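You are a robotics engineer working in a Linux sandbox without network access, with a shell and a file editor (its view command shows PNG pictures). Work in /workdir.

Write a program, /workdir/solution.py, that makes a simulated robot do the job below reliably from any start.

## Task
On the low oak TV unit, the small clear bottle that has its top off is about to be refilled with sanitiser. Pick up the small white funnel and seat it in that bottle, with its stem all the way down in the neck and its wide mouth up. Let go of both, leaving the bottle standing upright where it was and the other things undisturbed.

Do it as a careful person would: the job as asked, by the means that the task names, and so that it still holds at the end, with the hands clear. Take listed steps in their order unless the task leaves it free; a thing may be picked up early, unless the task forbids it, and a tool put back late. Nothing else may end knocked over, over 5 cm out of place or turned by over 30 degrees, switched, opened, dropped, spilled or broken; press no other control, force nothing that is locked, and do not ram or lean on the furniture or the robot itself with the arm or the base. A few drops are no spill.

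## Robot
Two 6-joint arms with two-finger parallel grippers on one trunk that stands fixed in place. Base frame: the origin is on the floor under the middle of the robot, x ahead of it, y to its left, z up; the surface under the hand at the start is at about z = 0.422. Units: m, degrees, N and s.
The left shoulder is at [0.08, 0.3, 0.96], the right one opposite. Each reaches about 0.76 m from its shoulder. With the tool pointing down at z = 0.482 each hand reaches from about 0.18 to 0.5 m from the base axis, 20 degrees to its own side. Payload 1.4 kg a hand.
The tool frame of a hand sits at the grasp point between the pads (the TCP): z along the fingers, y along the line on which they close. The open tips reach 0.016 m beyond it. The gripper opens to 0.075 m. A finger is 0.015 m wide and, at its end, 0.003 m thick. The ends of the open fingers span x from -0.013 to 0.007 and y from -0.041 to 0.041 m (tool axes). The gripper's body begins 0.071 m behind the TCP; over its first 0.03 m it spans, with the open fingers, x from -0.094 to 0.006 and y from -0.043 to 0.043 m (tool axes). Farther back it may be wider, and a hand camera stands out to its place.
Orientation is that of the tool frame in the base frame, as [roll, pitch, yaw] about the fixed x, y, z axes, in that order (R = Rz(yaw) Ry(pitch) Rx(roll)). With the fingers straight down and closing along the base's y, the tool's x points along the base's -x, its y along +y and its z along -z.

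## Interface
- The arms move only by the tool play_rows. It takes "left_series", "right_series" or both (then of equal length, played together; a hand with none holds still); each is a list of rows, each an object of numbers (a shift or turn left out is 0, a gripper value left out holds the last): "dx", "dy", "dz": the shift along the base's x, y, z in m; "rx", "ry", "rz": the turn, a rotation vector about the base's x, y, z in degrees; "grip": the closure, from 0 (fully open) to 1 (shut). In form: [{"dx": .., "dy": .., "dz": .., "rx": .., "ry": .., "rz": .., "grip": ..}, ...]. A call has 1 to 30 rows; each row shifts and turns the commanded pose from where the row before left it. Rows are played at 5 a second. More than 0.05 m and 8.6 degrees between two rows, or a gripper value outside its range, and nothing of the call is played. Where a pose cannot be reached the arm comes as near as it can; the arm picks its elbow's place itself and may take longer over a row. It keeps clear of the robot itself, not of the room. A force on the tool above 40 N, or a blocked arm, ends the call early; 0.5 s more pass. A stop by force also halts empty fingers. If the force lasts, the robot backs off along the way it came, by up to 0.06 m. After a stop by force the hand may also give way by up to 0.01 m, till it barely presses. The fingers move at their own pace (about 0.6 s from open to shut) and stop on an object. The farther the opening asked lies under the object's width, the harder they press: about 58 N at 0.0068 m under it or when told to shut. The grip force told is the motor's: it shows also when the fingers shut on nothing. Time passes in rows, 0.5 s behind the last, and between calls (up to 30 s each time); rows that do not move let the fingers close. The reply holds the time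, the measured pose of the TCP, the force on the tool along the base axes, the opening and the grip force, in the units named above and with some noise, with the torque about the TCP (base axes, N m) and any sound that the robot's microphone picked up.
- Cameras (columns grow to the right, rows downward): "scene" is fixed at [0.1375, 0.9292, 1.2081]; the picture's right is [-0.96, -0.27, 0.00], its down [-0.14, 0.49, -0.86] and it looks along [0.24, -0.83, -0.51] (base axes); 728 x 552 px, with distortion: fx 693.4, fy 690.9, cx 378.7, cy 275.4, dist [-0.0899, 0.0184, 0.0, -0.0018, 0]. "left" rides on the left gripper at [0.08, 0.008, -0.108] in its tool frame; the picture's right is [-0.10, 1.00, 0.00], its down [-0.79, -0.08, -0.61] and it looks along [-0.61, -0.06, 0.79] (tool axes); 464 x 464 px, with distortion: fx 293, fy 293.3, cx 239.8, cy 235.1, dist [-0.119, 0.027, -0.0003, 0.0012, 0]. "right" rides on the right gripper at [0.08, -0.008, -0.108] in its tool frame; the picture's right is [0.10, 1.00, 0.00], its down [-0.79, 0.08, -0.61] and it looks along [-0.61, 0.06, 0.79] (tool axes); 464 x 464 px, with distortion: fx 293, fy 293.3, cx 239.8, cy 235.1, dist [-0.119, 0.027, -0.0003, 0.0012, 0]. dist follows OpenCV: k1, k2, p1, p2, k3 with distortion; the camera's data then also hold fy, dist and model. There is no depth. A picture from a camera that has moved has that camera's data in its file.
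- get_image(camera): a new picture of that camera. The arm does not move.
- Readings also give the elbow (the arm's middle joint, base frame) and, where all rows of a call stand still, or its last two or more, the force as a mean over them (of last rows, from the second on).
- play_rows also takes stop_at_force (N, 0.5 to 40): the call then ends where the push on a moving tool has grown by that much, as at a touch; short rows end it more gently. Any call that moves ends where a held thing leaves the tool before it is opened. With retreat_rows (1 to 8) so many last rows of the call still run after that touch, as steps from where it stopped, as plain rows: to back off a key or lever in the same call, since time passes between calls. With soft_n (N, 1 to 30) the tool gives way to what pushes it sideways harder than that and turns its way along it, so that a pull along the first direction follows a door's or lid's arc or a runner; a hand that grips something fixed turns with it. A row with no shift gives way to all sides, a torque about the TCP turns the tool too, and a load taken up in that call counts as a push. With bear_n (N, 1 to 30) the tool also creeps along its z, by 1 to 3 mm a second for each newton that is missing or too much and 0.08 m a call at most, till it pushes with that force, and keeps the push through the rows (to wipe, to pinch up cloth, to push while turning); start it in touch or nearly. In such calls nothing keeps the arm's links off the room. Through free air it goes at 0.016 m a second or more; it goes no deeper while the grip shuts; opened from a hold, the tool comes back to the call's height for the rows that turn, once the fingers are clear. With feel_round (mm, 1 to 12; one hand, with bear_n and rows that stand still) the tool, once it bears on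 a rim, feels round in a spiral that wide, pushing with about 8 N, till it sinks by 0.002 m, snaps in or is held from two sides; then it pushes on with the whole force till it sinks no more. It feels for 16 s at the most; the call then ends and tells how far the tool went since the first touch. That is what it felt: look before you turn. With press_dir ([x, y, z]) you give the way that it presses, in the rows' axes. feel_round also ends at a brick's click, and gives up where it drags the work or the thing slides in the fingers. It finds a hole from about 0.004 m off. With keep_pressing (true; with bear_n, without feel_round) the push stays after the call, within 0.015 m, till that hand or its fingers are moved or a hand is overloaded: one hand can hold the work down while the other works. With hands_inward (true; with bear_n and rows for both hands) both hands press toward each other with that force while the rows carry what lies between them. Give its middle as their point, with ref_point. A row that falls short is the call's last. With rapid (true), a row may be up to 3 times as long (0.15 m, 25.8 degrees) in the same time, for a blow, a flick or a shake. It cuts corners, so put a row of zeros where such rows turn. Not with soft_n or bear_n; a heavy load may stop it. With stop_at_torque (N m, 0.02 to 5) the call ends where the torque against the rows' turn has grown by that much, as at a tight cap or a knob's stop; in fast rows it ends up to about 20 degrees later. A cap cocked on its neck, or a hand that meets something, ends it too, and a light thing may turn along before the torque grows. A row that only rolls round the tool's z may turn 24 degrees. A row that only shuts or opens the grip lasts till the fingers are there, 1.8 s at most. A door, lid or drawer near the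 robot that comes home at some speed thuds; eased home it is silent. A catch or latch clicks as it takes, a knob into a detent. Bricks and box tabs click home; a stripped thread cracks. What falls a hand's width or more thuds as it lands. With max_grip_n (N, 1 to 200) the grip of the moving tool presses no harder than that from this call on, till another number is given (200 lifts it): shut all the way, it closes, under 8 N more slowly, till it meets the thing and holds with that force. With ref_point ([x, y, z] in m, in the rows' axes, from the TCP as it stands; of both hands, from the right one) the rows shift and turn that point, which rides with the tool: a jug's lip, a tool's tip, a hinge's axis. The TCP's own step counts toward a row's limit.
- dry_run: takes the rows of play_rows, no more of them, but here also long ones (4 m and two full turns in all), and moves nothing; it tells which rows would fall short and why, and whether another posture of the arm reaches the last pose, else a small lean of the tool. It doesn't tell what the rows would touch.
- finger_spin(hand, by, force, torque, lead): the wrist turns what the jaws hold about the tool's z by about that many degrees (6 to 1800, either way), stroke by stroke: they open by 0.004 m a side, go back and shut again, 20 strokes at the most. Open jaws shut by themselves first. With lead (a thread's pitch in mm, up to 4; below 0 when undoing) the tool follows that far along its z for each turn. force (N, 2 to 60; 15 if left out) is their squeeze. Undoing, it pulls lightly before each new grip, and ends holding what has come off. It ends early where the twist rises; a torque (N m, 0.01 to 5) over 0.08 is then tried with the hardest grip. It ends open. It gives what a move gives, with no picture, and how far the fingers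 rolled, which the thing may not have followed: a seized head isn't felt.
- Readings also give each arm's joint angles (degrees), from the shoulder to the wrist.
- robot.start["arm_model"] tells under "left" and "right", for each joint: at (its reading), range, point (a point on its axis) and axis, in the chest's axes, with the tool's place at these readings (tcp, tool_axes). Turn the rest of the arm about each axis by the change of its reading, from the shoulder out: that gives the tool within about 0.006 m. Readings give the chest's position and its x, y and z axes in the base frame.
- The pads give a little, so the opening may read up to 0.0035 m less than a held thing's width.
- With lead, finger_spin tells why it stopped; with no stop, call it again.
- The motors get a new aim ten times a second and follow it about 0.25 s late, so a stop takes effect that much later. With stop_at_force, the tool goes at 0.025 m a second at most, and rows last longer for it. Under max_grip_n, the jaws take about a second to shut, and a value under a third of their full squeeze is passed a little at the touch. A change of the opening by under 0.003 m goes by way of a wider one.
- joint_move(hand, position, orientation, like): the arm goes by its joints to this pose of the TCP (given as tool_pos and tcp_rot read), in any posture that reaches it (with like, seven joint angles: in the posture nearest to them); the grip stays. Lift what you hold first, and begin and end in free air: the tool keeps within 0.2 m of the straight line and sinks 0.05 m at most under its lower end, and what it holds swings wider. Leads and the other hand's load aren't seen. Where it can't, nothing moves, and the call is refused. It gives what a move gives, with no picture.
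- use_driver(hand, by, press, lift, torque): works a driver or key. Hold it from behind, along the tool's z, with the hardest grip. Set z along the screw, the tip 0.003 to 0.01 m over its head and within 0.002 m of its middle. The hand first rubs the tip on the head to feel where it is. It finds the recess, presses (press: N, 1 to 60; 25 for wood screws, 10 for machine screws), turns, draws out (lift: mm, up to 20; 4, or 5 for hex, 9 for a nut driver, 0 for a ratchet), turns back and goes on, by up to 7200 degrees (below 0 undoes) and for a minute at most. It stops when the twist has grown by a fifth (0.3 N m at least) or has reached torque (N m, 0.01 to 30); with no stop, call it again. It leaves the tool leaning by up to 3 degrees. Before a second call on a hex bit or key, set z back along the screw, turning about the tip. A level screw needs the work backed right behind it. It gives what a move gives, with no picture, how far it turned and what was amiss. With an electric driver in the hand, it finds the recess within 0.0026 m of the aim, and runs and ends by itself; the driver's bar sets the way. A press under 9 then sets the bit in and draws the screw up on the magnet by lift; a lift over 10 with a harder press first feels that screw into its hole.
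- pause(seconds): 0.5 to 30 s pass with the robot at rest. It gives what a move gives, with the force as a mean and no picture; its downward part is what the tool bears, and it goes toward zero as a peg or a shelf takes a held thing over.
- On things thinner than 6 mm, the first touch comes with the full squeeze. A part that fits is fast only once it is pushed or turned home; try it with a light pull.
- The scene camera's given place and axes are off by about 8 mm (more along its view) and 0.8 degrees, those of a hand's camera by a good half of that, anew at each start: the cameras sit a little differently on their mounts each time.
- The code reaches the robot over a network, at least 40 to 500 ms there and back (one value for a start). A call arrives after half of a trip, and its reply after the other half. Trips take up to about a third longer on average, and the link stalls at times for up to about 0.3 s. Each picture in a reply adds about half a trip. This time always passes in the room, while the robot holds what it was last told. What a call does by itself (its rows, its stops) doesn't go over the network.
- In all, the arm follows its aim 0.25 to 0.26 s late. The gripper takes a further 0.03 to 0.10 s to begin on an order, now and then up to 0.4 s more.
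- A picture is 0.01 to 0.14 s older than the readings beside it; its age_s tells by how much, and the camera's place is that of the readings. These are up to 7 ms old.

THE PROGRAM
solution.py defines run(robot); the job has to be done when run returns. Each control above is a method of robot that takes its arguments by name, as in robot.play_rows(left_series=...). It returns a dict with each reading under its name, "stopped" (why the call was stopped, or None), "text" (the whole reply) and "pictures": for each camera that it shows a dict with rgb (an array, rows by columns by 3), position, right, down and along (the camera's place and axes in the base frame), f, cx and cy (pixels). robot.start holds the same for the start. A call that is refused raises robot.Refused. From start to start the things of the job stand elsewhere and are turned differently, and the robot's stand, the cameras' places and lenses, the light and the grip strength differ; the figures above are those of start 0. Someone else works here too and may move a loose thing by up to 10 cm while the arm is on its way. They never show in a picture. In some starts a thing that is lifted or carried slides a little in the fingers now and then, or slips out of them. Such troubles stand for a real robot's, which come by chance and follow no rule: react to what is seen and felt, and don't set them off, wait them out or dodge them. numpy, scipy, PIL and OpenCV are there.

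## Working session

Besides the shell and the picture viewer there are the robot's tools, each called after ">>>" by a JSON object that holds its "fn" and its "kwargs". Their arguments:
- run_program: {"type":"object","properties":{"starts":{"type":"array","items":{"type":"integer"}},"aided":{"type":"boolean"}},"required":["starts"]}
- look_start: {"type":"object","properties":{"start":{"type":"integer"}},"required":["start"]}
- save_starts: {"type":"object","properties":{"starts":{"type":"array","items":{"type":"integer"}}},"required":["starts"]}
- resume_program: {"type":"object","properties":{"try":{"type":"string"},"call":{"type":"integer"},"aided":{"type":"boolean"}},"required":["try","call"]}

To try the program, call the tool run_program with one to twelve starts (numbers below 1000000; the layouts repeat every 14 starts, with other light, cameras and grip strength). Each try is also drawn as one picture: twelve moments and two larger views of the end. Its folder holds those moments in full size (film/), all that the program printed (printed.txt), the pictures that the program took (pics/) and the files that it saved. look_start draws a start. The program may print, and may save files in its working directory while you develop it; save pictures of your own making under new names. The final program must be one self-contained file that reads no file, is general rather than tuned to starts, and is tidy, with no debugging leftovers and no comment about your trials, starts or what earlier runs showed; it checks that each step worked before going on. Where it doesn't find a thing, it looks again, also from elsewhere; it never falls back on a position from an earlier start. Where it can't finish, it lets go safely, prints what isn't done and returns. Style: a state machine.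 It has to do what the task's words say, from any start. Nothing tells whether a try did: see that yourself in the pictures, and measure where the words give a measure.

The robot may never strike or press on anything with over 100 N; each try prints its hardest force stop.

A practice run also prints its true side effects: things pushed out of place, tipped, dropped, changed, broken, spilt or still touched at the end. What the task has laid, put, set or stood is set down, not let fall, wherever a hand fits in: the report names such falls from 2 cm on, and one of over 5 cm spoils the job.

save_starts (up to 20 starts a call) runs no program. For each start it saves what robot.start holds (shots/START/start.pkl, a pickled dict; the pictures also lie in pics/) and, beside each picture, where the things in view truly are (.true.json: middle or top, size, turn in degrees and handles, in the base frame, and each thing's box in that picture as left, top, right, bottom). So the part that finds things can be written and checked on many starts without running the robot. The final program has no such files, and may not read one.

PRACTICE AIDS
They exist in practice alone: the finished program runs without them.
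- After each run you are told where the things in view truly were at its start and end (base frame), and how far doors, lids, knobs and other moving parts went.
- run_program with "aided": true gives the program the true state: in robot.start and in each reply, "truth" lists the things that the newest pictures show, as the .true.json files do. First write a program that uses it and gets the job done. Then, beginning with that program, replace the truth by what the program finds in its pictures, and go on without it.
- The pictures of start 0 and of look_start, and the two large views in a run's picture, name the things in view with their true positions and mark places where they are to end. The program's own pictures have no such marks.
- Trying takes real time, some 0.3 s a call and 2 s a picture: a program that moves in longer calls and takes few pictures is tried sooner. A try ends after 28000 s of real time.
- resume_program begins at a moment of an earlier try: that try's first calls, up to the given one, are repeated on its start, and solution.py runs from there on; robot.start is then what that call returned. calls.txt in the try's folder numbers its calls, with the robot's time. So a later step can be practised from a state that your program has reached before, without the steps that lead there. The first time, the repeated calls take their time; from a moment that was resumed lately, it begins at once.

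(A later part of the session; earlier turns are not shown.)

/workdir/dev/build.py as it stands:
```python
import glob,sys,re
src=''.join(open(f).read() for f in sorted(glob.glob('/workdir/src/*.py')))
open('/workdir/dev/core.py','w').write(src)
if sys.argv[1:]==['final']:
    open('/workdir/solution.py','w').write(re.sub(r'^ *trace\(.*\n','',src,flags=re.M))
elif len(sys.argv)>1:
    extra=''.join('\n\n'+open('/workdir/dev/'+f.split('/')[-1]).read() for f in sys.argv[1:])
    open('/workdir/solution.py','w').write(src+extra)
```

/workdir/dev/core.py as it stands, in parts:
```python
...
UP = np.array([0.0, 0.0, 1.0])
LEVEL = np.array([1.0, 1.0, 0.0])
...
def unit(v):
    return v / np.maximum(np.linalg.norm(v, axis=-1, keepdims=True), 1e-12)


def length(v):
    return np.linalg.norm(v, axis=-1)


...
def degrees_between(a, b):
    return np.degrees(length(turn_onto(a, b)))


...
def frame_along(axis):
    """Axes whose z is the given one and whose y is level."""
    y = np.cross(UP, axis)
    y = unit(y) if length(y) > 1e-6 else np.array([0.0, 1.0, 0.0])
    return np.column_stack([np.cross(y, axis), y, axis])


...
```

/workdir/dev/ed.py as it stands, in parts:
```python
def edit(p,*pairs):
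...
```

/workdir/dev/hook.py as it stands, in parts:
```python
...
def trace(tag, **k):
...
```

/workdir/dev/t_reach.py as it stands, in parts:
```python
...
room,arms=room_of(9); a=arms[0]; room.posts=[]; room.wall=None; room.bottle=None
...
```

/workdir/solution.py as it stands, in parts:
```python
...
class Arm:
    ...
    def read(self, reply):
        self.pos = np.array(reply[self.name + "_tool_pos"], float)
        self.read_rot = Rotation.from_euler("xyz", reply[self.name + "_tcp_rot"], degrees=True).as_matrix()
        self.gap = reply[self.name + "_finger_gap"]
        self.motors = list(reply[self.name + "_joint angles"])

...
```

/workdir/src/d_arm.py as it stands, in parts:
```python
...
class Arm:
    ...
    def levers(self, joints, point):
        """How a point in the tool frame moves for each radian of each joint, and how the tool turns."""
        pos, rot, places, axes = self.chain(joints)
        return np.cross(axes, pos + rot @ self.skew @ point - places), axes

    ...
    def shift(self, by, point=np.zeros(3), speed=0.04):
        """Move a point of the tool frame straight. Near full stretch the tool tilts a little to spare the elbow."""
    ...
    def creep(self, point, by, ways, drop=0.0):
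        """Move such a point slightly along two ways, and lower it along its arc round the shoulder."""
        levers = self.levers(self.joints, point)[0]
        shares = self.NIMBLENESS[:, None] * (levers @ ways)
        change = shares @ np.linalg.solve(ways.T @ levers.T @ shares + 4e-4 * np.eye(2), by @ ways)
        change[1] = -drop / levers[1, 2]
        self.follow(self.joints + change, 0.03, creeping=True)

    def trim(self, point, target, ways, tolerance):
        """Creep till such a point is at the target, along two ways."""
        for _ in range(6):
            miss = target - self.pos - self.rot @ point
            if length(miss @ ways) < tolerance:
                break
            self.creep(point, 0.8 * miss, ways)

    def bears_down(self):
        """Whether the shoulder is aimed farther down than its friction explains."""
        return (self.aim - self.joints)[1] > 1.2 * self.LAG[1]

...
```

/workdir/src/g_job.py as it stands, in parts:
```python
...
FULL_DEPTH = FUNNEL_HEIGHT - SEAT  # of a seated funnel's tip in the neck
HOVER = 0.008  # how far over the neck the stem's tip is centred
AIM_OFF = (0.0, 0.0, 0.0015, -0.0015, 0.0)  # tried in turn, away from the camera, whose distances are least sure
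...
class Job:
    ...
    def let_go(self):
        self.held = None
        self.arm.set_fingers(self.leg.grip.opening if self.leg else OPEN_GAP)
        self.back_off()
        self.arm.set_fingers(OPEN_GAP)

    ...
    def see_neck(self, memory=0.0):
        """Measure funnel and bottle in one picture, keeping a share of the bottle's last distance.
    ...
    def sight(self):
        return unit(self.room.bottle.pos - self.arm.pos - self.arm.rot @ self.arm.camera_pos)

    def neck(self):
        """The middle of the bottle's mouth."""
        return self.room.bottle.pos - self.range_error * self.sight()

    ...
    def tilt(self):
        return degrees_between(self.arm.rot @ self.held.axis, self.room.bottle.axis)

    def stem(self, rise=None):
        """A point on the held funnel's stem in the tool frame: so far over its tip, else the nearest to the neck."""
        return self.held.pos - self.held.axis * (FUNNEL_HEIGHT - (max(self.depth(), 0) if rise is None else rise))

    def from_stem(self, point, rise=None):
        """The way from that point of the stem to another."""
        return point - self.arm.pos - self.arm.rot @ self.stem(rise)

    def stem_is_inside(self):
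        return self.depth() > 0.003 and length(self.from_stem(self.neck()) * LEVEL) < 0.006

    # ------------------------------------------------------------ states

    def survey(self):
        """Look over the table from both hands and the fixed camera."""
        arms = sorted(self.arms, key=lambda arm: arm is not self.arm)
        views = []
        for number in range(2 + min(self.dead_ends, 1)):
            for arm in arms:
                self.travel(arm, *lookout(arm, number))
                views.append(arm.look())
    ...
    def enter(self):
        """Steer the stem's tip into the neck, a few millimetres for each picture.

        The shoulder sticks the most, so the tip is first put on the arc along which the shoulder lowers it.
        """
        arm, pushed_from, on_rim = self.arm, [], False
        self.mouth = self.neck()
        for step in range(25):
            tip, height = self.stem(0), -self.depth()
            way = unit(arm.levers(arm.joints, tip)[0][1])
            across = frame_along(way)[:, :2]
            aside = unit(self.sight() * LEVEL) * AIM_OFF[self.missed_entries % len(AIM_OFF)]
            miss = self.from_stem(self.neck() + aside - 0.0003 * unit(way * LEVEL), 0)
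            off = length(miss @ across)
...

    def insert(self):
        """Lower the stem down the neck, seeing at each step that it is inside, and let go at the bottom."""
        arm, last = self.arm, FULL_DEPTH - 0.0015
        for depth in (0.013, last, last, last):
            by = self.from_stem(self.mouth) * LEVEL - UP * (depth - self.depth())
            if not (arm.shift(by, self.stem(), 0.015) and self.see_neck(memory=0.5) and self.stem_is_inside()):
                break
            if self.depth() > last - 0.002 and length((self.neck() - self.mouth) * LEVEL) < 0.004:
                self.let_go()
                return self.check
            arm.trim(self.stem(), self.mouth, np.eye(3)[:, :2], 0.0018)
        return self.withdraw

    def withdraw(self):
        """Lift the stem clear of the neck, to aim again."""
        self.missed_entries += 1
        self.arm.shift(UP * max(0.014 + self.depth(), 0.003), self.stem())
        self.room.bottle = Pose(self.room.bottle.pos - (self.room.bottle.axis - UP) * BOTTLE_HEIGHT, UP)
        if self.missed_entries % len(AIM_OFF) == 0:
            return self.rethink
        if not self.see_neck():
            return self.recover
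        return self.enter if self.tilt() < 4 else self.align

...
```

```bash
cd /workdir/dev; cp -r ../src old/src_ctx12a; python3 - <<'E'
from ed import edit
edit('g_job.py',
(('        arm, pushed_from, on_rim = self.arm, [], False','    def insert(self):'),
'''        arm, lowered_from = self.arm, []
        self.mouth = self.neck()
        for step in range(25):
            tip, height = self.stem(0), -self.depth()
            way = unit(arm.levers(arm.joints, tip)[0][1])
            across = frame_along(way)[:, :2]
            aside = unit(self.sight() * LEVEL) * AIM_OFF[self.missed_entries % len(AIM_OFF)]
            miss = self.from_stem(self.neck() + aside - 0.0003 * unit(way * LEVEL), 0)
            off, over_rim = length(miss @ across), height > 0.0015
            trace("enter", miss=miss @ across, height=round(height * 1000, 1))
            lowering = off < (0.0008 + 0.00003 * step if over_rim else 0.003)
            if over_rim:
                self.mouth = self.neck()
            if lowering:
                arm.creep(tip, 0.7 * miss * over_rim, across, 0.004 if over_rim else 0.003)
                lowered_from.append(height)
            elif not over_rim:
                break
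            elif off > 0.0035:
                arm.shift(miss + way * HOVER / way[2], tip, 0.02)
            else:
                arm.creep(tip, 0.7 * miss, across, height - np.clip(height, HOVER - 0.003, HOVER + 0.001))
            if not self.see_neck(memory=0.5) or (lowering and self.met_rim(lowered_from)) or self.tilt() > 7:
                break
            if self.stem_is_inside():
                return self.insert
            if arm.spare < 0.003:  # a straight arm can't be steered
                return self.rethink
        return self.withdraw

'''),
('''    # ------------------------------------------------------------ states
''','''    def met_rim(self, lowered_from):
        """Whether the tip has come to stand on the rim. If so, its seeming height there corrects the range."""
        heights = lowered_from[-2:] + [-self.depth()]
        stalled = len(heights) > 2 and heights[0] - heights[2] < 0.0013 and max(heights) < 0.0055
        if not (stalled and (self.arm.bears_down() or sum(height < 0.0015 for height in lowered_from) > 3)):
            return False
        steepness = self.sight() @ self.room.bottle.axis
        error = self.range_error - np.median(heights) * steepness / (steepness ** 2 + 0.1)
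        self.range_error = np.clip(error, -0.0035, 0.0035)
        trace("range", error=round(self.range_error * 1000, 1))
        return True

    # ------------------------------------------------------------ states
'''),
(('        arm, last = self.arm, FULL_DEPTH - 0.0015','    def withdraw(self):'),
'''        arm, last = self.arm, FULL_DEPTH - 0.0015
        for depth, doubt in ((0.013, 0.002), (last, 0.002), (last, 0.0045), (last, 0.0055)):
            by = self.from_stem(self.mouth) * LEVEL - UP * (depth - self.depth())
            if not (arm.shift(by, self.stem(), 0.015) and self.see_neck(memory=0.5) and self.stem_is_inside()):
                break
            stands = length((self.neck() - self.mouth) * LEVEL) < 0.004 or degrees_between(self.room.bottle.axis, UP) < 2
            if stands and self.depth() > last - doubt:
                self.let_go()
                return self.check
            arm.trim(self.stem(), self.mouth, np.eye(3)[:, :2], 0.0018)
        return self.withdraw

'''))
edit('d_arm.py',('> 1.2 * self.LAG[1]','> 1.3 * self.LAG[1]'))
E
cat ed.py; sed -n '/def enter/,/def set_down/p' ../src/g_job.py
```

```text
def edit(p,*pairs):
    p='/workdir/src/'+p; s=open(p).read()
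    for a,b in pairs:
        if isinstance(a,tuple):
            i=s.index(a[0]); j=s.index(a[1],i); s=s[:i]+b+s[j:]
        else:
            assert s.count(a)==1,(s.count(a),a); s=s.replace(a,b)
    open(p,'w').write(s)
    def enter(self):
        """Steer the stem's tip into the neck, a few millimetres for each picture.

        The shoulder sticks the most, so the tip is first put on the arc along which the shoulder lowers it.
        """
        arm, lowered_from = self.arm, []
        self.mouth = self.neck()
        for step in range(25):
            tip, height = self.stem(0), -self.depth()
            way = unit(arm.levers(arm.joints, tip)[0][1])
            across = frame_along(way)[:, :2]
            aside = unit(self.sight() * LEVEL) * AIM_OFF[self.missed_entries % len(AIM_OFF)]
            miss = self.from_stem(self.neck() + aside - 0.0003 * unit(way * LEVEL), 0)
            off, over_rim = length(miss @ across), height > 0.0015
            trace("enter", miss=miss @ across, height=round(height * 1000, 1))
            lowering = off < (0.0008 + 0.00003 * step if over_rim else 0.003)
            if over_rim:
                self.mouth = self.neck()
            if lowering:
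                arm.creep(tip, 0.7 * miss * over_rim, across, 0.004 if over_rim else 0.003)
                lowered_from.append(height)
            elif not over_rim:
                break
            elif off > 0.0035:
                arm.shift(miss + way * HOVER / way[2], tip, 0.02)
            else:
                arm.creep(tip, 0.7 * miss, across, height - np.clip(height, HOVER - 0.003, HOVER + 0.001))
            if not self.see_neck(memory=0.5) or (lowering and self.met_rim(lowered_from)) or self.tilt() > 7:
                break
            if self.stem_is_inside():
                return self.insert
            if arm.spare < 0.003:  # a straight arm can't be steered
                return self.rethink
        return self.withdraw

    def insert(self):
        """Lower the stem down the neck, seeing at each step that it is inside, and let go at the bottom."""
        arm, last = self.arm, FULL_DEPTH - 0.0015
        for depth, doubt in ((0.013, 0.002), (last, 0.002), (last, 0.0045), (last, 0.0055)):
            by = self.from_stem(self.mouth) * LEVEL - UP * (depth - self.depth())
            if not (arm.shift(by, self.stem(), 0.015) and self.see_neck(memory=0.5) and self.stem_is_inside()):
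                break
            stands = length((self.neck() - self.mouth) * LEVEL) < 0.004 or degrees_between(self.room.bottle.axis, UP) < 2
            if stands and self.depth() > last - doubt:
                self.let_go()
                return self.check
            arm.trim(self.stem(), self.mouth, np.eye(3)[:, :2], 0.0018)
        return self.withdraw

    def withdraw(self):
        """Lift the stem clear of the neck, to aim again."""
        self.missed_entries += 1
        self.arm.shift(UP * max(0.014 + self.depth(), 0.003), self.stem())
        self.room.bottle = Pose(self.room.bottle.pos - (self.room.bottle.axis - UP) * BOTTLE_HEIGHT, UP)
        if self.missed_entries % len(AIM_OFF) == 0:
            return self.rethink
        if not self.see_neck():
            return self.recover
        return self.enter if self.tilt() < 4 else self.align

    def set_down(self):
```

```bash
cd /workdir; grep -vE "follow" runs/051_start2012/trace.txt | sed -n '1,110p' | cut -c1-200
```

```text
== survey call 0 t=0 left [381.3 107.5 768.8] gap 75.2 held None
  room F [543.8 72.6 469.5][0.0 0.0] B [446.9 -160.9 513.0][0.0 0.0] ['[558.8 -72.3 546.0]', '[621.3 -15.0 546.0]', '[391.7 -230.4 622.0]', '[391.7 -230.4 672.0]'] (-46, np.float64(0.628))  TF[545, 70
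== choose call 13 t=22 left [311.9 330.2 801.2] gap 75.2 held None
  cost total 4.0 rest 0.0
  plan ('left', 'B', '[4.4 -21.4 14.1]', '[-54.9 -45.4 -70.2]', 38, '[446.9 -160.9 538.5][0.0 0.0]')
== approach call 13 t=22 left [311.9 330.2 801.2] gap 75.2 held None
  #15 find_near F 0.97 [547.3 66.2 466.4][-3.8 -1.4] d[3.5 -6.3 -3.1]  TF[545, 70, 445] t0 TB[452, -163] t0
== reach call 15 t=57 left [508.0 114.5 548.2] gap 75.2 held None
  cost total 4.0 rest 0.0
  plan ('left', 'B', '[4.4 -21.4 14.1]', '[-54.9 -45.4 -70.2]', 38, '[444.9 -169.2 538.5][0.0 0.0]')
  #19 track F 0.96 [542.3 64.5 465.0][0.0 -0.2] d[0.4 0.2 -0.1]  TF[545, 70, 445] t0 TB[452, -163] t0
  #21 track F 0.16 [562.1 68.4 463.5][-2.8 2.3] d[19.8 4.2 -1.7]  TF[631, 109, 435] t67 TB[452, -163] t0
== recover call 21 t=68 left [518.4 98.8 512.8] gap 21.9 held None
== survey call 25 t=76 left [486.0 119.9 584.5] gap 74.6 held None
  room F [617.9 128.7 444.2]<yaw 159 tilt 67> B [455.4 -152.3 513.0][0.0 0.0] ['[565.1 -62.5 546.0]', '[629.4 -3.4 546.0]', '[396.8 -227.7 622.0]', '[396.8 -227.7 672.0]', '[664.8 17.6 546.0]'] (-44, 
== choose call 36 t=97 left [310.7 328.4 800.4] gap 74.6 held None
  plan ('left', 'T', '[2.7 -21.4 21.6]', '[-26.3 -45.4 -85.1]', 17, '[567.0 96.9 444.2]<yaw 159 tilt 67>')
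== approach call 36 t=97 left [310.7 328.4 800.4] gap 74.6 held None
  #38 find_near F 0.99 [617.0 115.2 445.8]<yaw 158 tilt 66> d[-0.9 -13.5 1.7]  TF[631, 109, 435] t67 TB[452, -163] t0
== reach call 38 t=132 left [595.3 146.5 554.0] gap 74.6 held None
  plan ('left', 'T', '[2.7 21.4 21.6]', '[-26.3 45.4 -85.1]', 17, '[568.5 82.4 444.2]<yaw 158 tilt 67>')
  #43 track F 0.96 [611.5 111.5 444.3]<yaw 158 tilt 66> d[-7.8 -2.7 -2.3]  TF[631, 109, 435] t67 TB[452, -163] t0
  #45 track F 0.96 [612.3 110.3 443.5]<yaw 158 tilt 67> d[-1.3 -0.4 -1.3]  TF[631, 109, 435] t67 TB[452, -163] t0
  #47 track F 0.92 [612.4 112.2 443.0]<yaw 159 tilt 67> d[0.1 1.9 -0.5]  TF[631, 109, 435] t67 TB[452, -163] t0
  #49 track F 0.89 [612.1 112.0 443.0]<yaw 159 tilt 67> d[-0.3 -0.2 -0.0]  TF[631, 109, 435] t67 TB[452, -163] t0
== grip call 49 t=158 left [611.0 108.4 471.3] gap 22.8 held None
  grip miss [1.1 -2.8 -0.3]
  #53 track F 0.87 [612.0 111.7 443.3]<yaw 159 tilt 68> d[-0.0 -0.2 0.3]  TF[631, 109, 435] t67 TB[452, -163] t0
  grip miss [0.0 0.1 -1.5]
  shut gap 0.0006
== rethink call 57 t=169 left [618.4 104.3 478.2] gap 0.6 held [2.7 21.4 20.1]<yaw 120 tilt 149>
== recover call 57 t=169 left [618.4 104.3 478.2] gap 0.6 held [2.7 21.4 20.1]<yaw 120 tilt 149>
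== survey call 62 t=181 left [578.7 107.7 548.4] gap 74.9 held None
  room F [635.8 128.8 444.2]<yaw 162 tilt 67> B [470.1 -150.5 513.0][0.0 0.0] ['[581.6 -60.9 546.0]', '[645.1 -2.3 546.0]', '[407.3 -225.3 622.0]', '[407.3 -225.3 672.0]', '[678.0 20.3 546.0]'] (-44, 
== choose call 73 t=203 left [311.6 329.0 799.3] gap 74.9 held None
  plan None
== survey call 73 t=203 left [311.6 329.0 799.3] gap 74.9 held None
  room F [620.5 122.4 444.2]<yaw 163 tilt 67> B [458.0 -157.0 513.0][0.0 0.0] ['[567.6 -66.1 546.0]', '[629.7 -7.0 546.0]', '[404.0 -229.3 622.0]', '[404.0 -229.3 672.0]', '[678.0 20.3 546.0]'] (-44, 
== choose call 90 t=267 left [309.7 329.3 800.4] gap 74.9 held None
  plan ('left', 'T', '[2.7 -21.4 21.6]', '[-26.3 -45.4 -85.1]', 17, '[567.6 94.2 444.2]<yaw 163 tilt 67>')
== approach call 90 t=267 left [309.7 329.3 800.4] gap 74.9 held None
  #92 find_near F 0.98 [620.1 112.5 445.9]<yaw 159 tilt 66> d[-0.4 -9.9 1.8]  TF[634, 108, 435] t67 TB[452, -163] t0
== reach call 92 t=303 left [596.5 144.3 551.9] gap 74.9 held None
  plan None
== choose call 92 t=303 left [596.5 144.3 551.9] gap 74.9 held None
  plan None
== survey call 92 t=303 left [596.5 144.3 551.9] gap 74.9 held None
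  room F [625.1 115.4 444.2]<yaw 163 tilt 67> B [459.0 -162.5 513.0][0.0 0.0] ['[568.8 -72.7 546.0]', '[632.5 -14.5 546.0]', '[402.1 -232.3 622.0]', '[402.1 -232.3 672.0]', '[662.1 -25.1 546.0]'] (-44
== choose call 109 t=341 left [310.9 329.7 800.2] gap 74.9 held None
  plan ('left', 'T', '[2.7 -21.4 21.6]', '[-26.3 -45.4 -85.1]', 17, '[570.3 91.0 444.2]<yaw 163 tilt 67>')
== approach call 109 t=341 left [310.9 329.7 800.2] gap 74.9 held None
  #111 find_near F 0.98 [619.1 111.9 446.5]<yaw 158 tilt 66> d[-6.1 -3.5 2.4]  TF[634, 108, 435] t67 TB[452, -163] t0
== reach call 111 t=377 left [604.4 138.7 552.4] gap 74.9 held None
  plan ('left', 'T', '[2.7 -21.4 21.6]', '[-26.3 -45.4 -85.1]', 17, '[566.4 86.7 444.2]<yaw 158 tilt 67>')
  #115 track F 1.00 [621.9 109.8 447.7]<yaw 158 tilt 67> d[0.7 -1.3 0.7]  TF[634, 108, 435] t67 TB[452, -163] t0
  #117 track F 0.98 [621.2 109.5 446.8]<yaw 158 tilt 67> d[-1.0 -0.2 -1.0]  TF[634, 108, 435] t67 TB[452, -163] t0
  #119 track F 0.98 [620.5 108.7 446.9]<yaw 158 tilt 67> d[-0.6 -0.8 0.1]  TF[634, 108, 435] t67 TB[452, -163] t0
  #121 track F 0.93 [620.3 108.7 446.8]<yaw 158 tilt 67> d[-0.3 0.0 -0.1]  TF[634, 108, 435] t67 TB[452, -163] t0
== grip call 121 t=394 left [621.0 110.1 476.3] gap 21.1 held None
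  grip miss [-0.3 2.5 0.9]
  #123 track F 0.98 [620.1 108.8 447.1]<yaw 158 tilt 67> d[-0.1 0.1 0.2]  TF[634, 108, 435] t67 TB[452, -163] t0
  grip miss [0.4 1.1 0.4]
  shut gap 0.0009
== tug call 127 t=402 left [627.1 106.5 482.0] gap 0.9 held [3.1 -20.3 22.1]<yaw -120 tilt 148>
== rethink call 129 t=408 left [572.8 87.1 486.9] gap 0.3 held None
== recover call 129 t=408 left [572.8 87.1 486.9] gap 0.3 held None
== survey call 133 t=418 left [543.4 104.6 560.7] gap 74.8 held None
  room F [564.1 107.8 444.2]<yaw 146 tilt 67> B [453.5 -159.7 513.0][0.0 0.0] ['[562.9 -67.5 546.0]', '[625.6 -7.3 546.0]', '[403.0 -225.8 622.0]', '[403.0 -225.8 672.0]'] (-44, np.float64(0.642))  TF
== choose call 150 t=456 left [310.9 329.9 802.1] gap 74.8 held None
  cost total 8.3 rest 0.0
  plan ('left', 'B', '[4.4 21.4 14.1]', '[-54.9 45.4 -70.2]', 38, '[453.5 -159.7 538.5][0.0 0.0]')
== approach call 150 t=456 left [310.9 329.9 802.1] gap 74.8 held None
  #153 find_near F 0.98 [564.6 95.8 442.7]<yaw 146 tilt 66> d[0.5 -12.0 -1.4]  TF[581, 89, 435] t67 TB[452, -163] t0
== reach call 153 t=493 left [550.4 106.6 551.1] gap 74.8 held None
  cost total 9.2 rest 0.0
  plan ('left', 'B', '[4.4 21.4 14.1]', '[-54.9 45.4 -70.2]', 38, '[455.5 -172.8 538.5][0.0 0.0]')
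  #157 track F 0.97 [566.2 95.1 443.9]<yaw 146 tilt 67> d[0.1 0.3 0.8]  TF[581, 89, 435] t67 TB[452, -163] t0
  #159 track F 0.98 [565.9 97.2 443.4]<yaw 146 tilt 68> d[-0.3 2.1 -0.5]  TF[581, 89, 435] t67 TB[452, -163] t0
  #161 track F 0.95 [564.5 96.6 443.0]<yaw 146 tilt 67> d[-1.3 -0.7 -0.4]  TF[581, 89, 435] t67 TB[452, -163] t0
  #163 track F 0.92 [564.6 96.8 442.5]<yaw 147 tilt 67> d[0.1 0.2 -0.4]  TF[581, 89, 435] t67 TB[452, -163] t0
== grip call 163 t=510 left [570.4 95.3 467.3] gap 21.7 held None
  grip miss [1.1 -1.4 0.7]
  #166 track F 0.92 [564.0 96.1 442.7]<yaw 147 tilt 67> d[-0.6 -0.6 0.2]  TF[581, 89, 435] t67 TB[452, -163] t0
  grip miss [0.3 -0.6 -0.5]
  shut gap 0.0042
  #173 track F 0.96 [561.1 95.7 464.0]<yaw 148 tilt 64> d[-1.2 -0.7 1.7]  TF[578, 92, 454] t64 TB[452, -163] t0
== carry call 173 t=523 left [569.4 94.5 486.5] gap 4.2 held [5.0 20.5 11.5]<yaw 143 tilt 137>
  #176 track F 0.77 [457.4 -140.6 615.1][-2.3 0.4] d[-0.3 -1.7 -0.9]  TF[453, -130, 591] t2 TB[452, -163] t0
  #176 find_near B 0.91 [458.0 -171.5 512.7][-1.4 -1.6] d[2.4 1.3 -0.3]  TF[453, -130, 591] t2 TB[452, -163] t0
  #176 track B 0.91 [458.0 -171.5 512.7][-1.4 -1.6] d[-0.0 0.0 -0.0]  TF[453, -130, 591] t2 TB[452, -163] t0
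== align call 177 t=543 left [434.7 -125.6 619.1] gap 4.0 held [4.4 20.8 13.3]<yaw 147 tilt 138>
  #179 track F 0.68 [453.8 -173.9 588.8][2.6 0.2] d[0.2 -1.4 -1.7]  TF[449, -162, 564] t2 TB[452, -163] t0
  #179 track B 0.88 [456.3 -174.6 514.0][0.0 0.3] d[0.9 -0.2 0.4]  TF[449, -162, 564] t2 TB[452, -163] t0
  neck depth -27.7 miss [-4.5 0.9 27.7] tilt 2.5
  #181 track F 0.72 [455.8 -174.2 576.0][0.1 0.5] d[-0.0 -0.2 -0.2]  TF[451, -162, 551] t1 TB[452, -163] t0
  #181 track B 0.91 [456.6 -174.4 514.4][-0.0 0.3] d[0.4 0.2 0.4]  TF[451, -162, 551] t1 TB[452, -163] t0
  neck depth -14.4 miss [-0.9 0.3 14.4] tilt 0.2
== enter call 181 t=553 left [435.9 -157.4 581.8] gap 3.2 held [4.6 21.0 15.7]<yaw 143 tilt 138>
  enter miss [9.3 -0.5] height 14.4
  #183 track F 0.67 [457.2 -175.3 568.9][-0.0 0.6] d[0.1 0.3 0.2]  TF[453, -164, 544] t1 TB[452, -163] t0
  #183 track B 0.93 [456.8 -174.4 514.7][0.0 0.2] d[0.1 -0.0 0.3]  TF[453, -164, 544] t1 TB[452, -163] t0
  neck depth -7.0 miss [0.6 -0.9 7.0] tilt 0.4
  enter miss [3.5 -0.1] height 7.0
  #185 track F 0.69 [458.9 -177.1 569.5][0.0 0.6] d[-0.0 -0.1 -0.0]  TF[455, -165, 544] t1 TB[452, -163] t0
  #185 track B 0.92 [456.5 -174.3 515.0][0.1 0.2] d[-0.2 0.2 0.3]  TF[455, -165, 544] t1 TB[452, -163] t0
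  neck depth -7.4 miss [2.5 -2.8 7.4] tilt 0.4
  enter miss [1.5 -0.0] height 7.4
  #187 track F 0.76 [459.9 -178.6 570.7][-0.7 0.9] d[0.1 0.5 0.2]  TF[456, -167, 545] t1 TB[452, -163] t0
  #187 track B 0.87 [456.3 -174.4 514.9][0.0 0.3] d[-0.2 -0.0 0.0]  TF[456, -167, 545] t1 TB[452, -163] t0
  neck depth -8.5 miss [4.3 -4.6 8.5] tilt 0.9
```

```bash
cd /workdir; python3 dev/build.py hook.py; python3 -c "import ast;ast.parse(open('solution.py').read())"
```

```text
(no output)
```

>>> {"fn": "run_program", "kwargs": {"starts": [2014,2015,2016,2017,2018,2019,2020,2021,2022,2023,2024,2025], "aided": true}}

```text
start 2014: the program ran to its end; ended at 130 s after 61 calls; force stops 0; side effects: none; picture: runs/052_start2014/film.png
truly, at the start (base frame, m): small funnel middle [0.412, 0.025, 0.445], turned 106.0 degrees; small white-topped spray bottle middle [0.33, -0.032, 0.467], turned -47.0 degrees; large black pump head middle [0.373, -0.193, 0.654], slid to -0.0 (shut 0.0, open 0.014); large black pump top middle [0.37, -0.199, 0.531], turned 165.0 degrees; large black-topped pump bottle middle [0.37, -0.199, 0.52], turned 165.0 degrees; small pink pump middle [0.529, -0.04, 0.533], slid to -0.0 (shut 0.0, open 0.006); pink spray button middle [0.587, 0.022, 0.533], slid to -0.0 (shut 0.0, open 0.005); clear spray cover middle [0.587, 0.022, 0.529], turned -35.0 degrees; pink pump top middle [0.525, -0.037, 0.474], turned -41.0 degrees; pink spray top middle [0.587, 0.022, 0.475], turned -35.0 degrees; small pink-topped lotion bottle middle [0.525, -0.037, 0.467], turned -41.0 degrees; small pink-topped spray bottle middle [0.587, 0.022, 0.467], turned -35.0 degrees; white spray button middle [0.69, 0.056, 0.432], slid to -0.0 (shut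 0.0, open 0.005); clear spray cover middle [0.693, 0.054, 0.432], turned -135.0 degrees; white spray top middle [0.73, 0.015, 0.436], turned -135.0 degrees
truly, at the end (base frame, m): small funnel middle [0.33, -0.032, 0.515], turned 146.0 degrees; small white-topped spray bottle middle [0.33, -0.032, 0.467], turned -47.0 degrees; large black pump head middle [0.373, -0.193, 0.654], slid to -0.0 (shut 0.0, open 0.014); large black pump top middle [0.37, -0.199, 0.531], turned 165.0 degrees; large black-topped pump bottle middle [0.37, -0.199, 0.52], turned 165.0 degrees; small pink pump middle [0.529, -0.04, 0.533], slid to -0.0 (shut 0.0, open 0.006)
truly, parts that move: large black pump head slides from 0 (shut) to 14 (open) mm: -0 at the start, -0 to -0 on the way, -0 at the end; small pink pump slides from 0 (shut) to 6 (open) mm: -0 at the start, -0 to -0 on the way, -0 at the end; pink spray button slides from 0 (shut) to 5 (open) mm: -0 at the start, -0 to -0 on the way, -0 at the end; white spray button slides from 0 (shut) to 5 (open) mm: -0 at the start, -0 to -0 on the way, -0 at the end
Done: the funnel is seated in the bottle.

start 2015: the program ran to its end; ended at 230 s after 103 calls; force stops 0; side effects: none; picture: runs/052_start2015/film.png
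truly, at the start (base frame, m): small funnel middle [0.504, 0.022, 0.445], turned 142.0 degrees; small white-topped spray bottle middle [0.639, -0.097, 0.467], turned -24.0 degrees; large black pump head middle [0.444, -0.193, 0.654], slid to -0.0 (shut 0.0, open 0.014); large black pump top middle [0.441, -0.199, 0.531], turned 165.0 degrees; large black-topped pump bottle middle [0.441, -0.199, 0.52], turned 165.0 degrees; small pink pump middle [0.6, -0.04, 0.533], slid to -0.0 (shut 0.0, open 0.006); pink pump top middle [0.596, -0.037, 0.474], turned -41.0 degrees; pink spray button middle [0.658, 0.022, 0.533], slid to -0.0 (shut 0.0, open 0.005); clear spray cover middle [0.658, 0.022, 0.529], turned -35.0 degrees; small pink-topped lotion bottle middle [0.596, -0.037, 0.467], turned -41.0 degrees; pink spray top middle [0.658, 0.022, 0.475], turned -35.0 degrees
truly, at the end (base frame, m): small funnel middle [0.639, -0.097, 0.515], turned 34.0 degrees; small white-topped spray bottle middle [0.639, -0.097, 0.467], turned -24.0 degrees; large black pump head middle [0.444, -0.193, 0.654], slid to -0.0 (shut 0.0, open 0.014); large black pump top middle [0.441, -0.199, 0.531], turned 165.0 degrees; large black-topped pump bottle middle [0.441, -0.199, 0.52], turned 165.0 degrees
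truly, parts that move: large black pump head slides from 0 (shut) to 14 (open) mm: -0 at the start, -0 to -0 on the way, -0 at the end; small pink pump slides from 0 (shut) to 6 (open) mm: -0 at the start, -0 to -0 on the way, -0 at the end; pink spray button slides from 0 (shut) to 5 (open) mm: -0 at the start, -0 to -0 on the way, -0 at the end; white spray button slides from 0 (shut) to 5 (open) mm: -0 at the start, -0 to -0 on the way, -0 at the end
Done: the funnel is seated in the bottle.

start 2016: the program ran to its end; ended at 435 s after 166 calls; force stops 0; side effects: none; picture: runs/052_start2016/film.png
truly, at the start (base frame, m): small funnel middle [0.536, 0.137, 0.445], turned -7.0 degrees; small white-topped spray bottle middle [0.486, -0.017, 0.467], turned -60.0 degrees; large black pump head middle [0.409, -0.158, 0.654], slid to -0.0 (shut 0.0, open 0.014); large black pump top middle [0.405, -0.163, 0.531], turned 165.0 degrees; large black-topped pump bottle middle [0.405, -0.163, 0.52], turned 165.0 degrees; small pink pump middle [0.565, -0.005, 0.533], slid to -0.0 (shut 0.0, open 0.006); pink pump top middle [0.561, -0.001, 0.474], turned -41.0 degrees; pink spray button middle [0.623, 0.057, 0.533], slid to -0.0 (shut 0.0, open 0.005); clear spray cover middle [0.623, 0.057, 0.529], turned -35.0 degrees; small pink-topped lotion bottle middle [0.561, -0.001, 0.467], turned -41.0 degrees; pink spray top middle [0.623, 0.057, 0.475], turned -35.0 degrees; small pink-topped spray bottle middle [0.623, 0.057, 0.467], turned -35.0 degrees
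truly, at the end (base frame, m): small funnel middle [0.486, -0.017, 0.515], turned 117.0 degrees; small white-topped spray bottle middle [0.486, -0.017, 0.467], turned -60.0 degrees; large black pump head middle [0.409, -0.158, 0.654], slid to -0.0 (shut 0.0, open 0.014); large black pump top middle [0.405, -0.163, 0.531], turned 165.0 degrees; large black-topped pump bottle middle [0.405, -0.163, 0.52], turned 165.0 degrees
truly, parts that move: large black pump head slides from 0 (shut) to 14 (open) mm: -0 at the start, -0 to -0 on the way, -0 at the end; small pink pump slides from 0 (shut) to 6 (open) mm: -0 at the start, -0 to -0 on the way, -0 at the end; pink spray button slides from 0 (shut) to 5 (open) mm: -0 at the start, -0 to -0 on the way, -0 at the end; white spray button slides from 0 (shut) to 5 (open) mm: -0 at the start, -0 to -0 on the way, -0 at the end
Done: the funnel is seated in the bottle.

start 2017: the program ran to its end; ended at 128 s after 61 calls; force stops 0; side effects: none; picture: runs/052_start2017/film.png
truly, at the start (base frame, m): small funnel middle [0.474, 0.052, 0.445], turned 33.0 degrees; small white-topped spray bottle middle [0.354, -0.067, 0.467], turned 18.0 degrees; large black pump head middle [0.409, -0.158, 0.654], slid to -0.0 (shut 0.0, open 0.014); large black pump top middle [0.405, -0.163, 0.531], turned 165.0 degrees; large black-topped pump bottle middle [0.405, -0.163, 0.52], turned 165.0 degrees; pink spray button middle [0.623, 0.057, 0.533], slid to -0.0 (shut 0.0, open 0.005); clear spray cover middle [0.623, 0.057, 0.529], turned -35.0 degrees; small pink pump middle [0.565, -0.005, 0.533], slid to -0.0 (shut 0.0, open 0.006); pink spray top middle [0.623, 0.057, 0.475], turned -35.0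 degrees; pink pump top middle [0.561, -0.001, 0.474], turned -41.0 degrees; small pink-topped spray bottle middle [0.623, 0.057, 0.467], turned -35.0 degrees; small pink-topped lotion bottle middle [0.561, -0.001, 0.467], turned -41.0 degrees; white spray button middle [0.725, 0.092, 0.432], slid to -0.0 (shut 0.0, open 0.005); clear spray cover middle [0.728, 0.089, 0.432], turned -135.0 degrees; white spray top middle [0.766, 0.05, 0.436], turned -135.0 degrees
truly, at the end (base frame, m): small funnel middle [0.354, -0.067, 0.515], turned 5.0 degrees; small white-topped spray bottle middle [0.354, -0.067, 0.467], turned 18.0 degrees; large black pump head middle [0.409, -0.158, 0.654], slid to -0.0 (shut 0.0, open 0.014); large black pump top middle [0.405, -0.163, 0.531], turned 165.0 degrees; large black-topped pump bottle middle [0.405, -0.163, 0.52], turned 165.0 degrees
truly, parts that move: large black pump head slides from 0 (shut) to 14 (open) mm: -0 at the start, -0 to -0 on the way, -0 at the end; pink spray button slides from 0 (shut) to 5 (open) mm: -0 at the start, -0 to -0 on the way, -0 at the end; small pink pump slides from 0 (shut) to 6 (open) mm: -0 at the start, -0 to -0 on the way, -0 at the end; white spray button slides from 0 (shut) to 5 (open) mm: -0 at the start, -0 to -0 on the way, -0 at the end
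Done: the funnel is seated in the bottle.

start 2018: the program ran to its end; ended at 312 s after 162 calls; force stops 0; side effects: none; picture: runs/052_start2018/film.png
truly, at the start (base frame, m): small funnel middle [0.53, 0.112, 0.445], turned 147.0 degrees; small white-topped spray bottle middle [0.621, -0.085, 0.467], turned 98.0 degrees; large black pump head middle [0.409, -0.158, 0.654], slid to -0.0 (shut 0.0, open 0.014); large black pump top middle [0.405, -0.163, 0.531], turned 165.0 degrees; large black-topped pump bottle middle [0.405, -0.163, 0.52], turned 165.0 degrees; small pink pump middle [0.565, -0.005, 0.533], slid to -0.0 (shut 0.0, open 0.006); pink pump top middle [0.561, -0.001, 0.474], turned -41.0 degrees; small pink-topped lotion bottle middle [0.561, -0.001, 0.467], turned -41.0 degrees; pink spray button middle [0.623, 0.057, 0.533], slid to -0.0 (shut 0.0, open 0.005); clear spray cover middle [0.623, 0.057, 0.529], turned -35.0 degrees; pink spray top middle [0.623, 0.057, 0.475], turned -35.0 degrees; small pink-topped spray bottle middle [0.623, 0.057, 0.467], turned -35.0 degrees
truly, at the end (base frame, m): small funnel middle [0.62, -0.085, 0.515], turned -175.0 degrees; small white-topped spray bottle middle [0.62, -0.085, 0.467], turned 98.0 degrees; large black pump head middle [0.409, -0.158, 0.654], slid to -0.0 (shut 0.0, open 0.014); large black pump top middle [0.405, -0.163, 0.531], turned 165.0 degrees; large black-topped pump bottle middle [0.405, -0.163, 0.52], turned 165.0 degrees
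truly, parts that move: large black pump head slides from 0 (shut) to 14 (open) mm: -0 at the start, -0 to -0 on the way, -0 at the end; small pink pump slides from 0 (shut) to 6 (open) mm: -0 at the start, -0 to -0 on the way, -0 at the end; pink spray button slides from 0 (shut) to 5 (open) mm: -0 at the start, -0 to -0 on the way, -0 at the end; white spray button slides from 0 (shut) to 5 (open) mm: -0 at the start, -0 to -0 on the way, -0 at the end
Done: the funnel is seated in the bottle.

start 2019: the program ran to its end; ended at 155 s after 73 calls; force stops 0; side effects: none; picture: runs/052_start2019/film.png
truly, at the start (base frame, m): small funnel middle [0.511, -0.025, 0.445], turned -47.0 degrees; small white-topped spray bottle middle [0.435, 0.063, 0.467], turned -90.0 degrees; large black pump head middle [0.409, -0.158, 0.654], slid to -0.0 (shut 0.0, open 0.014); large black pump top middle [0.405, -0.163, 0.531], turned 165.0 degrees; large black-topped pump bottle middle [0.405, -0.163, 0.52], turned 165.0 degrees; small pink pump middle [0.565, -0.005, 0.533], slid to -0.0 (shut 0.0, open 0.006); pink spray button middle [0.623, 0.057, 0.533], slid to -0.0 (shut 0.0, open 0.005); clear spray cover middle [0.623, 0.057, 0.529], turned -35.0 degrees; pink pump top middle [0.561, -0.001, 0.474], turned -41.0 degrees; pink spray top middle [0.623, 0.057, 0.475], turned -35.0 degrees; small pink-topped lotion bottle middle [0.561, -0.001, 0.467], turned -41.0 degrees; small pink-topped spray bottle middle [0.623, 0.057, 0.467], turned -35.0 degrees
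truly, at the end (base frame, m): small funnel middle [0.435, 0.063, 0.515], turned 2.0 degrees; small white-topped spray bottle middle [0.435, 0.063, 0.467], turned -90.0 degrees; large black pump head middle [0.409, -0.158, 0.654], slid to -0.0 (shut 0.0, open 0.014); large black pump top middle [0.405, -0.163, 0.531], turned 165.0 degrees; large black-topped pump bottle middle [0.405, -0.163, 0.52], turned 165.0 degrees
truly, parts that move: large black pump head slides from 0 (shut) to 14 (open) mm: -0 at the start, -0 to -0 on the way, -0 at the end; small pink pump slides from 0 (shut) to 6 (open) mm: -0 at the start, -0 to -0 on the way, -0 at the end; pink spray button slides from 0 (shut) to 5 (open) mm: -0 at the start, -0 to -0 on the way, -0 at the end; white spray button slides from 0 (shut) to 5 (open) mm: -0 at the start, -0 to -0 on the way, -0 at the end
Done: the funnel is seated in the bottle.

start 2020: the program ran to its end; ended at 390 s after 105 calls; force stops 0; side effects: funnel tipped; funnel was dragged, not carried; picture: runs/052_start2020/film.png
truly, at the start (base frame, m): small funnel middle [0.589, 0.19, 0.445], turned -132.0 degrees; small white-topped spray bottle middle [0.453, -0.035, 0.467], turned -133.0 degrees; large black pump head middle [0.409, -0.158, 0.654], slid to -0.0 (shut 0.0, open 0.014); large black pump top middle [0.405, -0.163, 0.531], turned 165.0 degrees; large black-topped pump bottle middle [0.405, -0.163, 0.52], turned 165.0 degrees; small pink pump middle [0.565, -0.005, 0.533], slid to -0.0 (shut 0.0, open 0.006); pink pump top middle [0.561, -0.001, 0.474], turned -41.0 degrees; pink spray button middle [0.623, 0.057, 0.533], slid to -0.0 (shut 0.0, open 0.005); small pink-topped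 lotion bottle middle [0.561, -0.001, 0.467], turned -41.0 degrees; clear spray cover middle [0.623, 0.057, 0.529], turned -35.0 degrees; pink spray top middle [0.623, 0.057, 0.475], turned -35.0 degrees; small pink-topped spray bottle middle [0.623, 0.057, 0.467], turned -35.0 degrees
truly, at the end (base frame, m): small funnel middle [0.685, 0.181, 0.435], turned -40.0 degrees; small white-topped spray bottle middle [0.453, -0.035, 0.467], turned -133.0 degrees; large black pump head middle [0.409, -0.158, 0.654], slid to -0.0 (shut 0.0, open 0.014); large black pump top middle [0.405, -0.163, 0.531], turned 165.0 degrees; large black-topped pump bottle middle [0.405, -0.163, 0.52], turned 165.0 degrees
truly, parts that move: large black pump head slides from 0 (shut) to 14 (open) mm: -0 at the start, -0 to -0 on the way, -0 at the end; small pink pump slides from 0 (shut) to 6 (open) mm: -0 at the start, -0 to -0 on the way, -0 at the end; pink spray button slides from 0 (shut) to 5 (open) mm: -0 at the start, -0 to -0 on the way, -0 at the end; white spray button slides from 0 (shut) to 5 (open) mm: -0 at the start, -0 to -0 on the way, -0 at the end
Not done: the funnel is not seated in the bottle, as no hand can take it there.

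start 2021: the program ran to its end; ended at 172 s after 90 calls; force stops 0; side effects: none; picture: runs/052_start2021/film.png
truly, at the start (base frame, m): small funnel middle [0.444, 0.035, 0.445], turned 91.0 degrees; small white-topped spray bottle middle [0.541, -0.094, 0.467], turned 49.0 degrees; large black pump head middle [0.373, -0.193, 0.654], slid to -0.0 (shut 0.0, open 0.014); large black pump top middle [0.37, -0.199, 0.531], turned 165.0 degrees; large black-topped pump bottle middle [0.37, -0.199, 0.52], turned 165.0 degrees; small pink pump middle [0.529, -0.04, 0.533], slid to -0.0 (shut 0.0, open 0.006); pink spray button middle [0.587, 0.022, 0.533], slid to -0.0 (shut 0.0, open 0.005); clear spray cover middle [0.587, 0.022, 0.529], turned -35.0 degrees; pink pump top middle [0.525, -0.037, 0.474], turned -41.0 degrees; pink spray top middle [0.587, 0.022, 0.475], turned -35.0 degrees; small pink-topped lotion bottle middle [0.525, -0.037, 0.467], turned -41.0 degrees; small pink-topped spray bottle middle [0.587, 0.022, 0.467], turned -35.0 degrees
truly, at the end (base frame, m): small funnel middle [0.541, -0.094, 0.515], turned 147.0 degrees; small white-topped spray bottle middle [0.541, -0.094, 0.467], turned 49.0 degrees; large black pump head middle [0.373, -0.193, 0.654], slid to -0.0 (shut 0.0, open 0.014); large black pump top middle [0.37, -0.199, 0.531], turned 165.0 degrees; large black-topped pump bottle middle [0.37, -0.199, 0.52], turned 165.0 degrees; small pink pump middle [0.529, -0.04, 0.533], slid to -0.0 (shut 0.0, open 0.006)
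truly, parts that move: large black pump head slides from 0 (shut) to 14 (open) mm: -0 at the start, -0 to -0 on the way, -0 at the end; small pink pump slides from 0 (shut) to 6 (open) mm: -0 at the start, -0 to -0 on the way, -0 at the end; pink spray button slides from 0 (shut) to 5 (open) mm: -0 at the start, -0 to -0 on the way, -0 at the end; white spray button slides from 0 (shut) to 5 (open) mm: -0 at the start, -0 to -0 on the way, -0 at the end
Done: the funnel is seated in the bottle.

start 2022: the program ran to its end; ended at 156 s after 63 calls; force stops 0; side effects: none; picture: runs/052_start2022/film.png
truly, at the start (base frame, m): small funnel middle [0.473, 0.064, 0.445], turned 59.0 degrees; small white-topped spray bottle middle [0.414, -0.107, 0.467], turned -81.0 degrees; large black pump head middle [0.373, -0.193, 0.654], slid to -0.0 (shut 0.0, open 0.014); large black pump top middle [0.37, -0.199, 0.531], turned 165.0 degrees; large black-topped pump bottle middle [0.37, -0.199, 0.52], turned 165.0 degrees; small pink pump middle [0.529, -0.04, 0.533], slid to -0.0 (shut 0.0, open 0.006); pink pump top middle [0.525, -0.037, 0.474], turned -41.0 degrees; small pink-topped lotion bottle middle [0.525, -0.037, 0.467], turned -41.0 degrees; pink spray button middle [0.587, 0.022, 0.533], slid to -0.0 (shut 0.0, open 0.005); clear spray cover middle [0.587, 0.022, 0.529], turned -35.0 degrees; pink spray top middle [0.587, 0.022, 0.475], turned -35.0 degrees; small pink-topped spray bottle middle [0.587, 0.022, 0.467], turned -35.0 degrees
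truly, at the end (base frame, m): small funnel middle [0.414, -0.107, 0.515], turned -8.0 degrees; small white-topped spray bottle middle [0.414, -0.107, 0.467], turned -81.0 degrees; large black pump head middle [0.373, -0.193, 0.654], slid to -0.0 (shut 0.0, open 0.014); large black pump top middle [0.37, -0.199, 0.531], turned 165.0 degrees; large black-topped pump bottle middle [0.37, -0.199, 0.52], turned 165.0 degrees; small pink pump middle [0.529, -0.04, 0.533], slid to -0.0 (shut 0.0, open 0.006)
truly, parts that move: large black pump head slides from 0 (shut) to 14 (open) mm: -0 at the start, -0 to -0 on the way, -0 at the end; small pink pump slides from 0 (shut) to 6 (open) mm: -0 at the start, -0 to -0 on the way, -0 at the end; pink spray button slides from 0 (shut) to 5 (open) mm: -0 at the start, -0 to -0 on the way, -0 at the end; white spray button slides from 0 (shut) to 5 (open) mm: -0 at the start, -0 to -0 on the way, -0 at the end
Done: the funnel is seated in the bottle.

start 2023: the program ran to its end; ended at 383 s after 186 calls; force stops 0; side effects: funnel tipped; picture: runs/052_start2023/film.png
truly, at the start (base frame, m): small funnel middle [0.602, 0.188, 0.445], turned -130.0 degrees; small white-topped spray bottle middle [0.499, 0.015, 0.467], turned -10.0 degrees; large black pump head middle [0.409, -0.158, 0.654], slid to -0.0 (shut 0.0, open 0.014); large black pump top middle [0.405, -0.163, 0.531], turned 165.0 degrees; large black-topped pump bottle middle [0.405, -0.163, 0.52], turned 165.0 degrees; small pink pump middle [0.565, -0.005, 0.533], slid to -0.0 (shut 0.0, open 0.006); pink pump top middle [0.561, -0.001, 0.474], turned -41.0 degrees; small pink-topped lotion bottle middle [0.561, -0.001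, 0.467], turned -41.0 degrees; pink spray button middle [0.623, 0.057, 0.533], slid to -0.0 (shut 0.0, open 0.005); pink spray top middle [0.623, 0.057, 0.475], turned -35.0 degrees; small pink-topped spray bottle middle [0.623, 0.057, 0.467], turned -35.0 degrees
truly, at the end (base frame, m): small funnel middle [0.373, -0.024, 0.435], turned -82.0 degrees; small white-topped spray bottle middle [0.499, 0.015, 0.467], turned -10.0 degrees; large black pump head middle [0.409, -0.158, 0.654], slid to -0.0 (shut 0.0, open 0.014); large black pump top middle [0.405, -0.163, 0.531], turned 165.0 degrees; large black-topped pump bottle middle [0.405, -0.163, 0.52], turned 165.0 degrees
truly, parts that move: large black pump head slides from 0 (shut) to 14 (open) mm: -0 at the start, -0 to -0 on the way, -0 at the end; small pink pump slides from 0 (shut) to 6 (open) mm: -0 at the start, -0 to -0 on the way, -0 at the end; pink spray button slides from 0 (shut) to 5 (open) mm: -0 at the start, -0 to -0 on the way, -0 at the end; white spray button slides from 0 (shut) to 5 (open) mm: -0 at the start, -0 to -0 on the way, -0 at the end
Not done: the funnel is not seated in the bottle, as too many steps failed.

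start 2024: the program ran to its end; ended at 134 s after 63 calls; force stops 0; side effects: none; picture: runs/052_start2024/film.png
truly, at the start (base frame, m): small funnel middle [0.423, -0.023, 0.445], turned -144.0 degrees; small white-topped spray bottle middle [0.556, -0.091, 0.467], turned -59.0 degrees; large black pump head middle [0.373, -0.193, 0.654], slid to -0.0 (shut 0.0, open 0.014); large black pump top middle [0.37, -0.199, 0.531], turned 165.0 degrees; large black-topped pump bottle middle [0.37, -0.199, 0.52], turned 165.0 degrees; small pink pump middle [0.529, -0.04, 0.533], slid to -0.0 (shut 0.0, open 0.006); pink pump top middle [0.525, -0.037, 0.474], turned -41.0 degrees; small pink-topped lotion bottle middle [0.525, -0.037, 0.467], turned -41.0 degrees; pink spray button middle [0.587, 0.022, 0.533], slid to -0.0 (shut 0.0, open 0.005); clear spray cover middle [0.587, 0.022, 0.529], turned -35.0 degrees; pink spray top middle [0.587, 0.022, 0.475], turned -35.0 degrees; small pink-topped spray bottle middle [0.587, 0.022, 0.467], turned -35.0 degrees
truly, at the end (base frame, m): small funnel middle [0.557, -0.091, 0.515], turned -85.0 degrees; small white-topped spray bottle middle [0.556, -0.091, 0.467], turned -59.0 degrees; large black pump head middle [0.373, -0.193, 0.654], slid to -0.0 (shut 0.0, open 0.014); large black pump top middle [0.37, -0.199, 0.531], turned 165.0 degrees; large black-topped pump bottle middle [0.37, -0.199, 0.52], turned 165.0 degrees; small pink pump middle [0.529, -0.04, 0.533], slid to -0.0 (shut 0.0, open 0.006)
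truly, parts that move: large black pump head slides from 0 (shut) to 14 (open) mm: -0 at the start, -0 to -0 on the way, -0 at the end; small pink pump slides from 0 (shut) to 6 (open) mm: -0 at the start, -0 to -0 on the way, -0 at the end; pink spray button slides from 0 (shut) to 5 (open) mm: -0 at the start, -0 to -0 on the way, -0 at the end; white spray button slides from 0 (shut) to 5 (open) mm: -0 at the start, -0 to -0 on the way, -0 at the end
Done: the funnel is seated in the bottle.

start 2025: the program ran to its end; ended at 130 s after 58 calls; force stops 0; side effects: none; picture: runs/052_start2025/film.png
truly, at the start (base frame, m): small funnel middle [0.56, 0.16, 0.445], turned -67.0 degrees; small white-topped spray bottle middle [0.477, 0.087, 0.467], turned 123.0 degrees; large black pump head middle [0.444, -0.123, 0.654], slid to -0.0 (shut 0.0, open 0.014); large black pump top middle [0.441, -0.128, 0.531], turned 165.0 degrees; large black-topped pump bottle middle [0.441, -0.128, 0.52], turned 165.0 degrees; small pink pump middle [0.6, 0.031, 0.533], slid to -0.0 (shut 0.0, open 0.006); pink pump top middle [0.596, 0.034, 0.474], turned -41.0 degrees; small pink-topped lotion bottle middle [0.596, 0.034, 0.467], turned -41.0 degrees; pink spray button middle [0.658, 0.092, 0.533], slid to -0.0 (shut 0.0, open 0.005); clear spray cover middle [0.658, 0.092, 0.529], turned -35.0 degrees; pink spray top middle [0.658, 0.092, 0.475], turned -35.0 degrees; small pink-topped spray bottle middle [0.658, 0.092, 0.467], turned -35.0 degrees
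truly, at the end (base frame, m): small funnel middle [0.477, 0.087, 0.515], turned -44.0 degrees; small white-topped spray bottle middle [0.477, 0.087, 0.467], turned 123.0 degrees; large black pump head middle [0.444, -0.123, 0.654], slid to -0.0 (shut 0.0, open 0.014); large black pump top middle [0.441, -0.128, 0.531], turned 165.0 degrees; large black-topped pump bottle middle [0.441, -0.128, 0.52], turned 165.0 degrees
truly, parts that move: large black pump head slides from 0 (shut) to 14 (open) mm: -0 at the start, -0 to -0 on the way, -0 at the end; small pink pump slides from 0 (shut) to 6 (open) mm: -0 at the start, -0 to -0 on the way, -0 at the end; pink spray button slides from 0 (shut) to 5 (open) mm: -0 at the start, -0 to -0 on the way, -0 at the end; white spray button slides from 0 (shut) to 5 (open) mm: -0 at the start, -0 to -0 on the way, -0 at the end
Done: the funnel is seated in the bottle.
```

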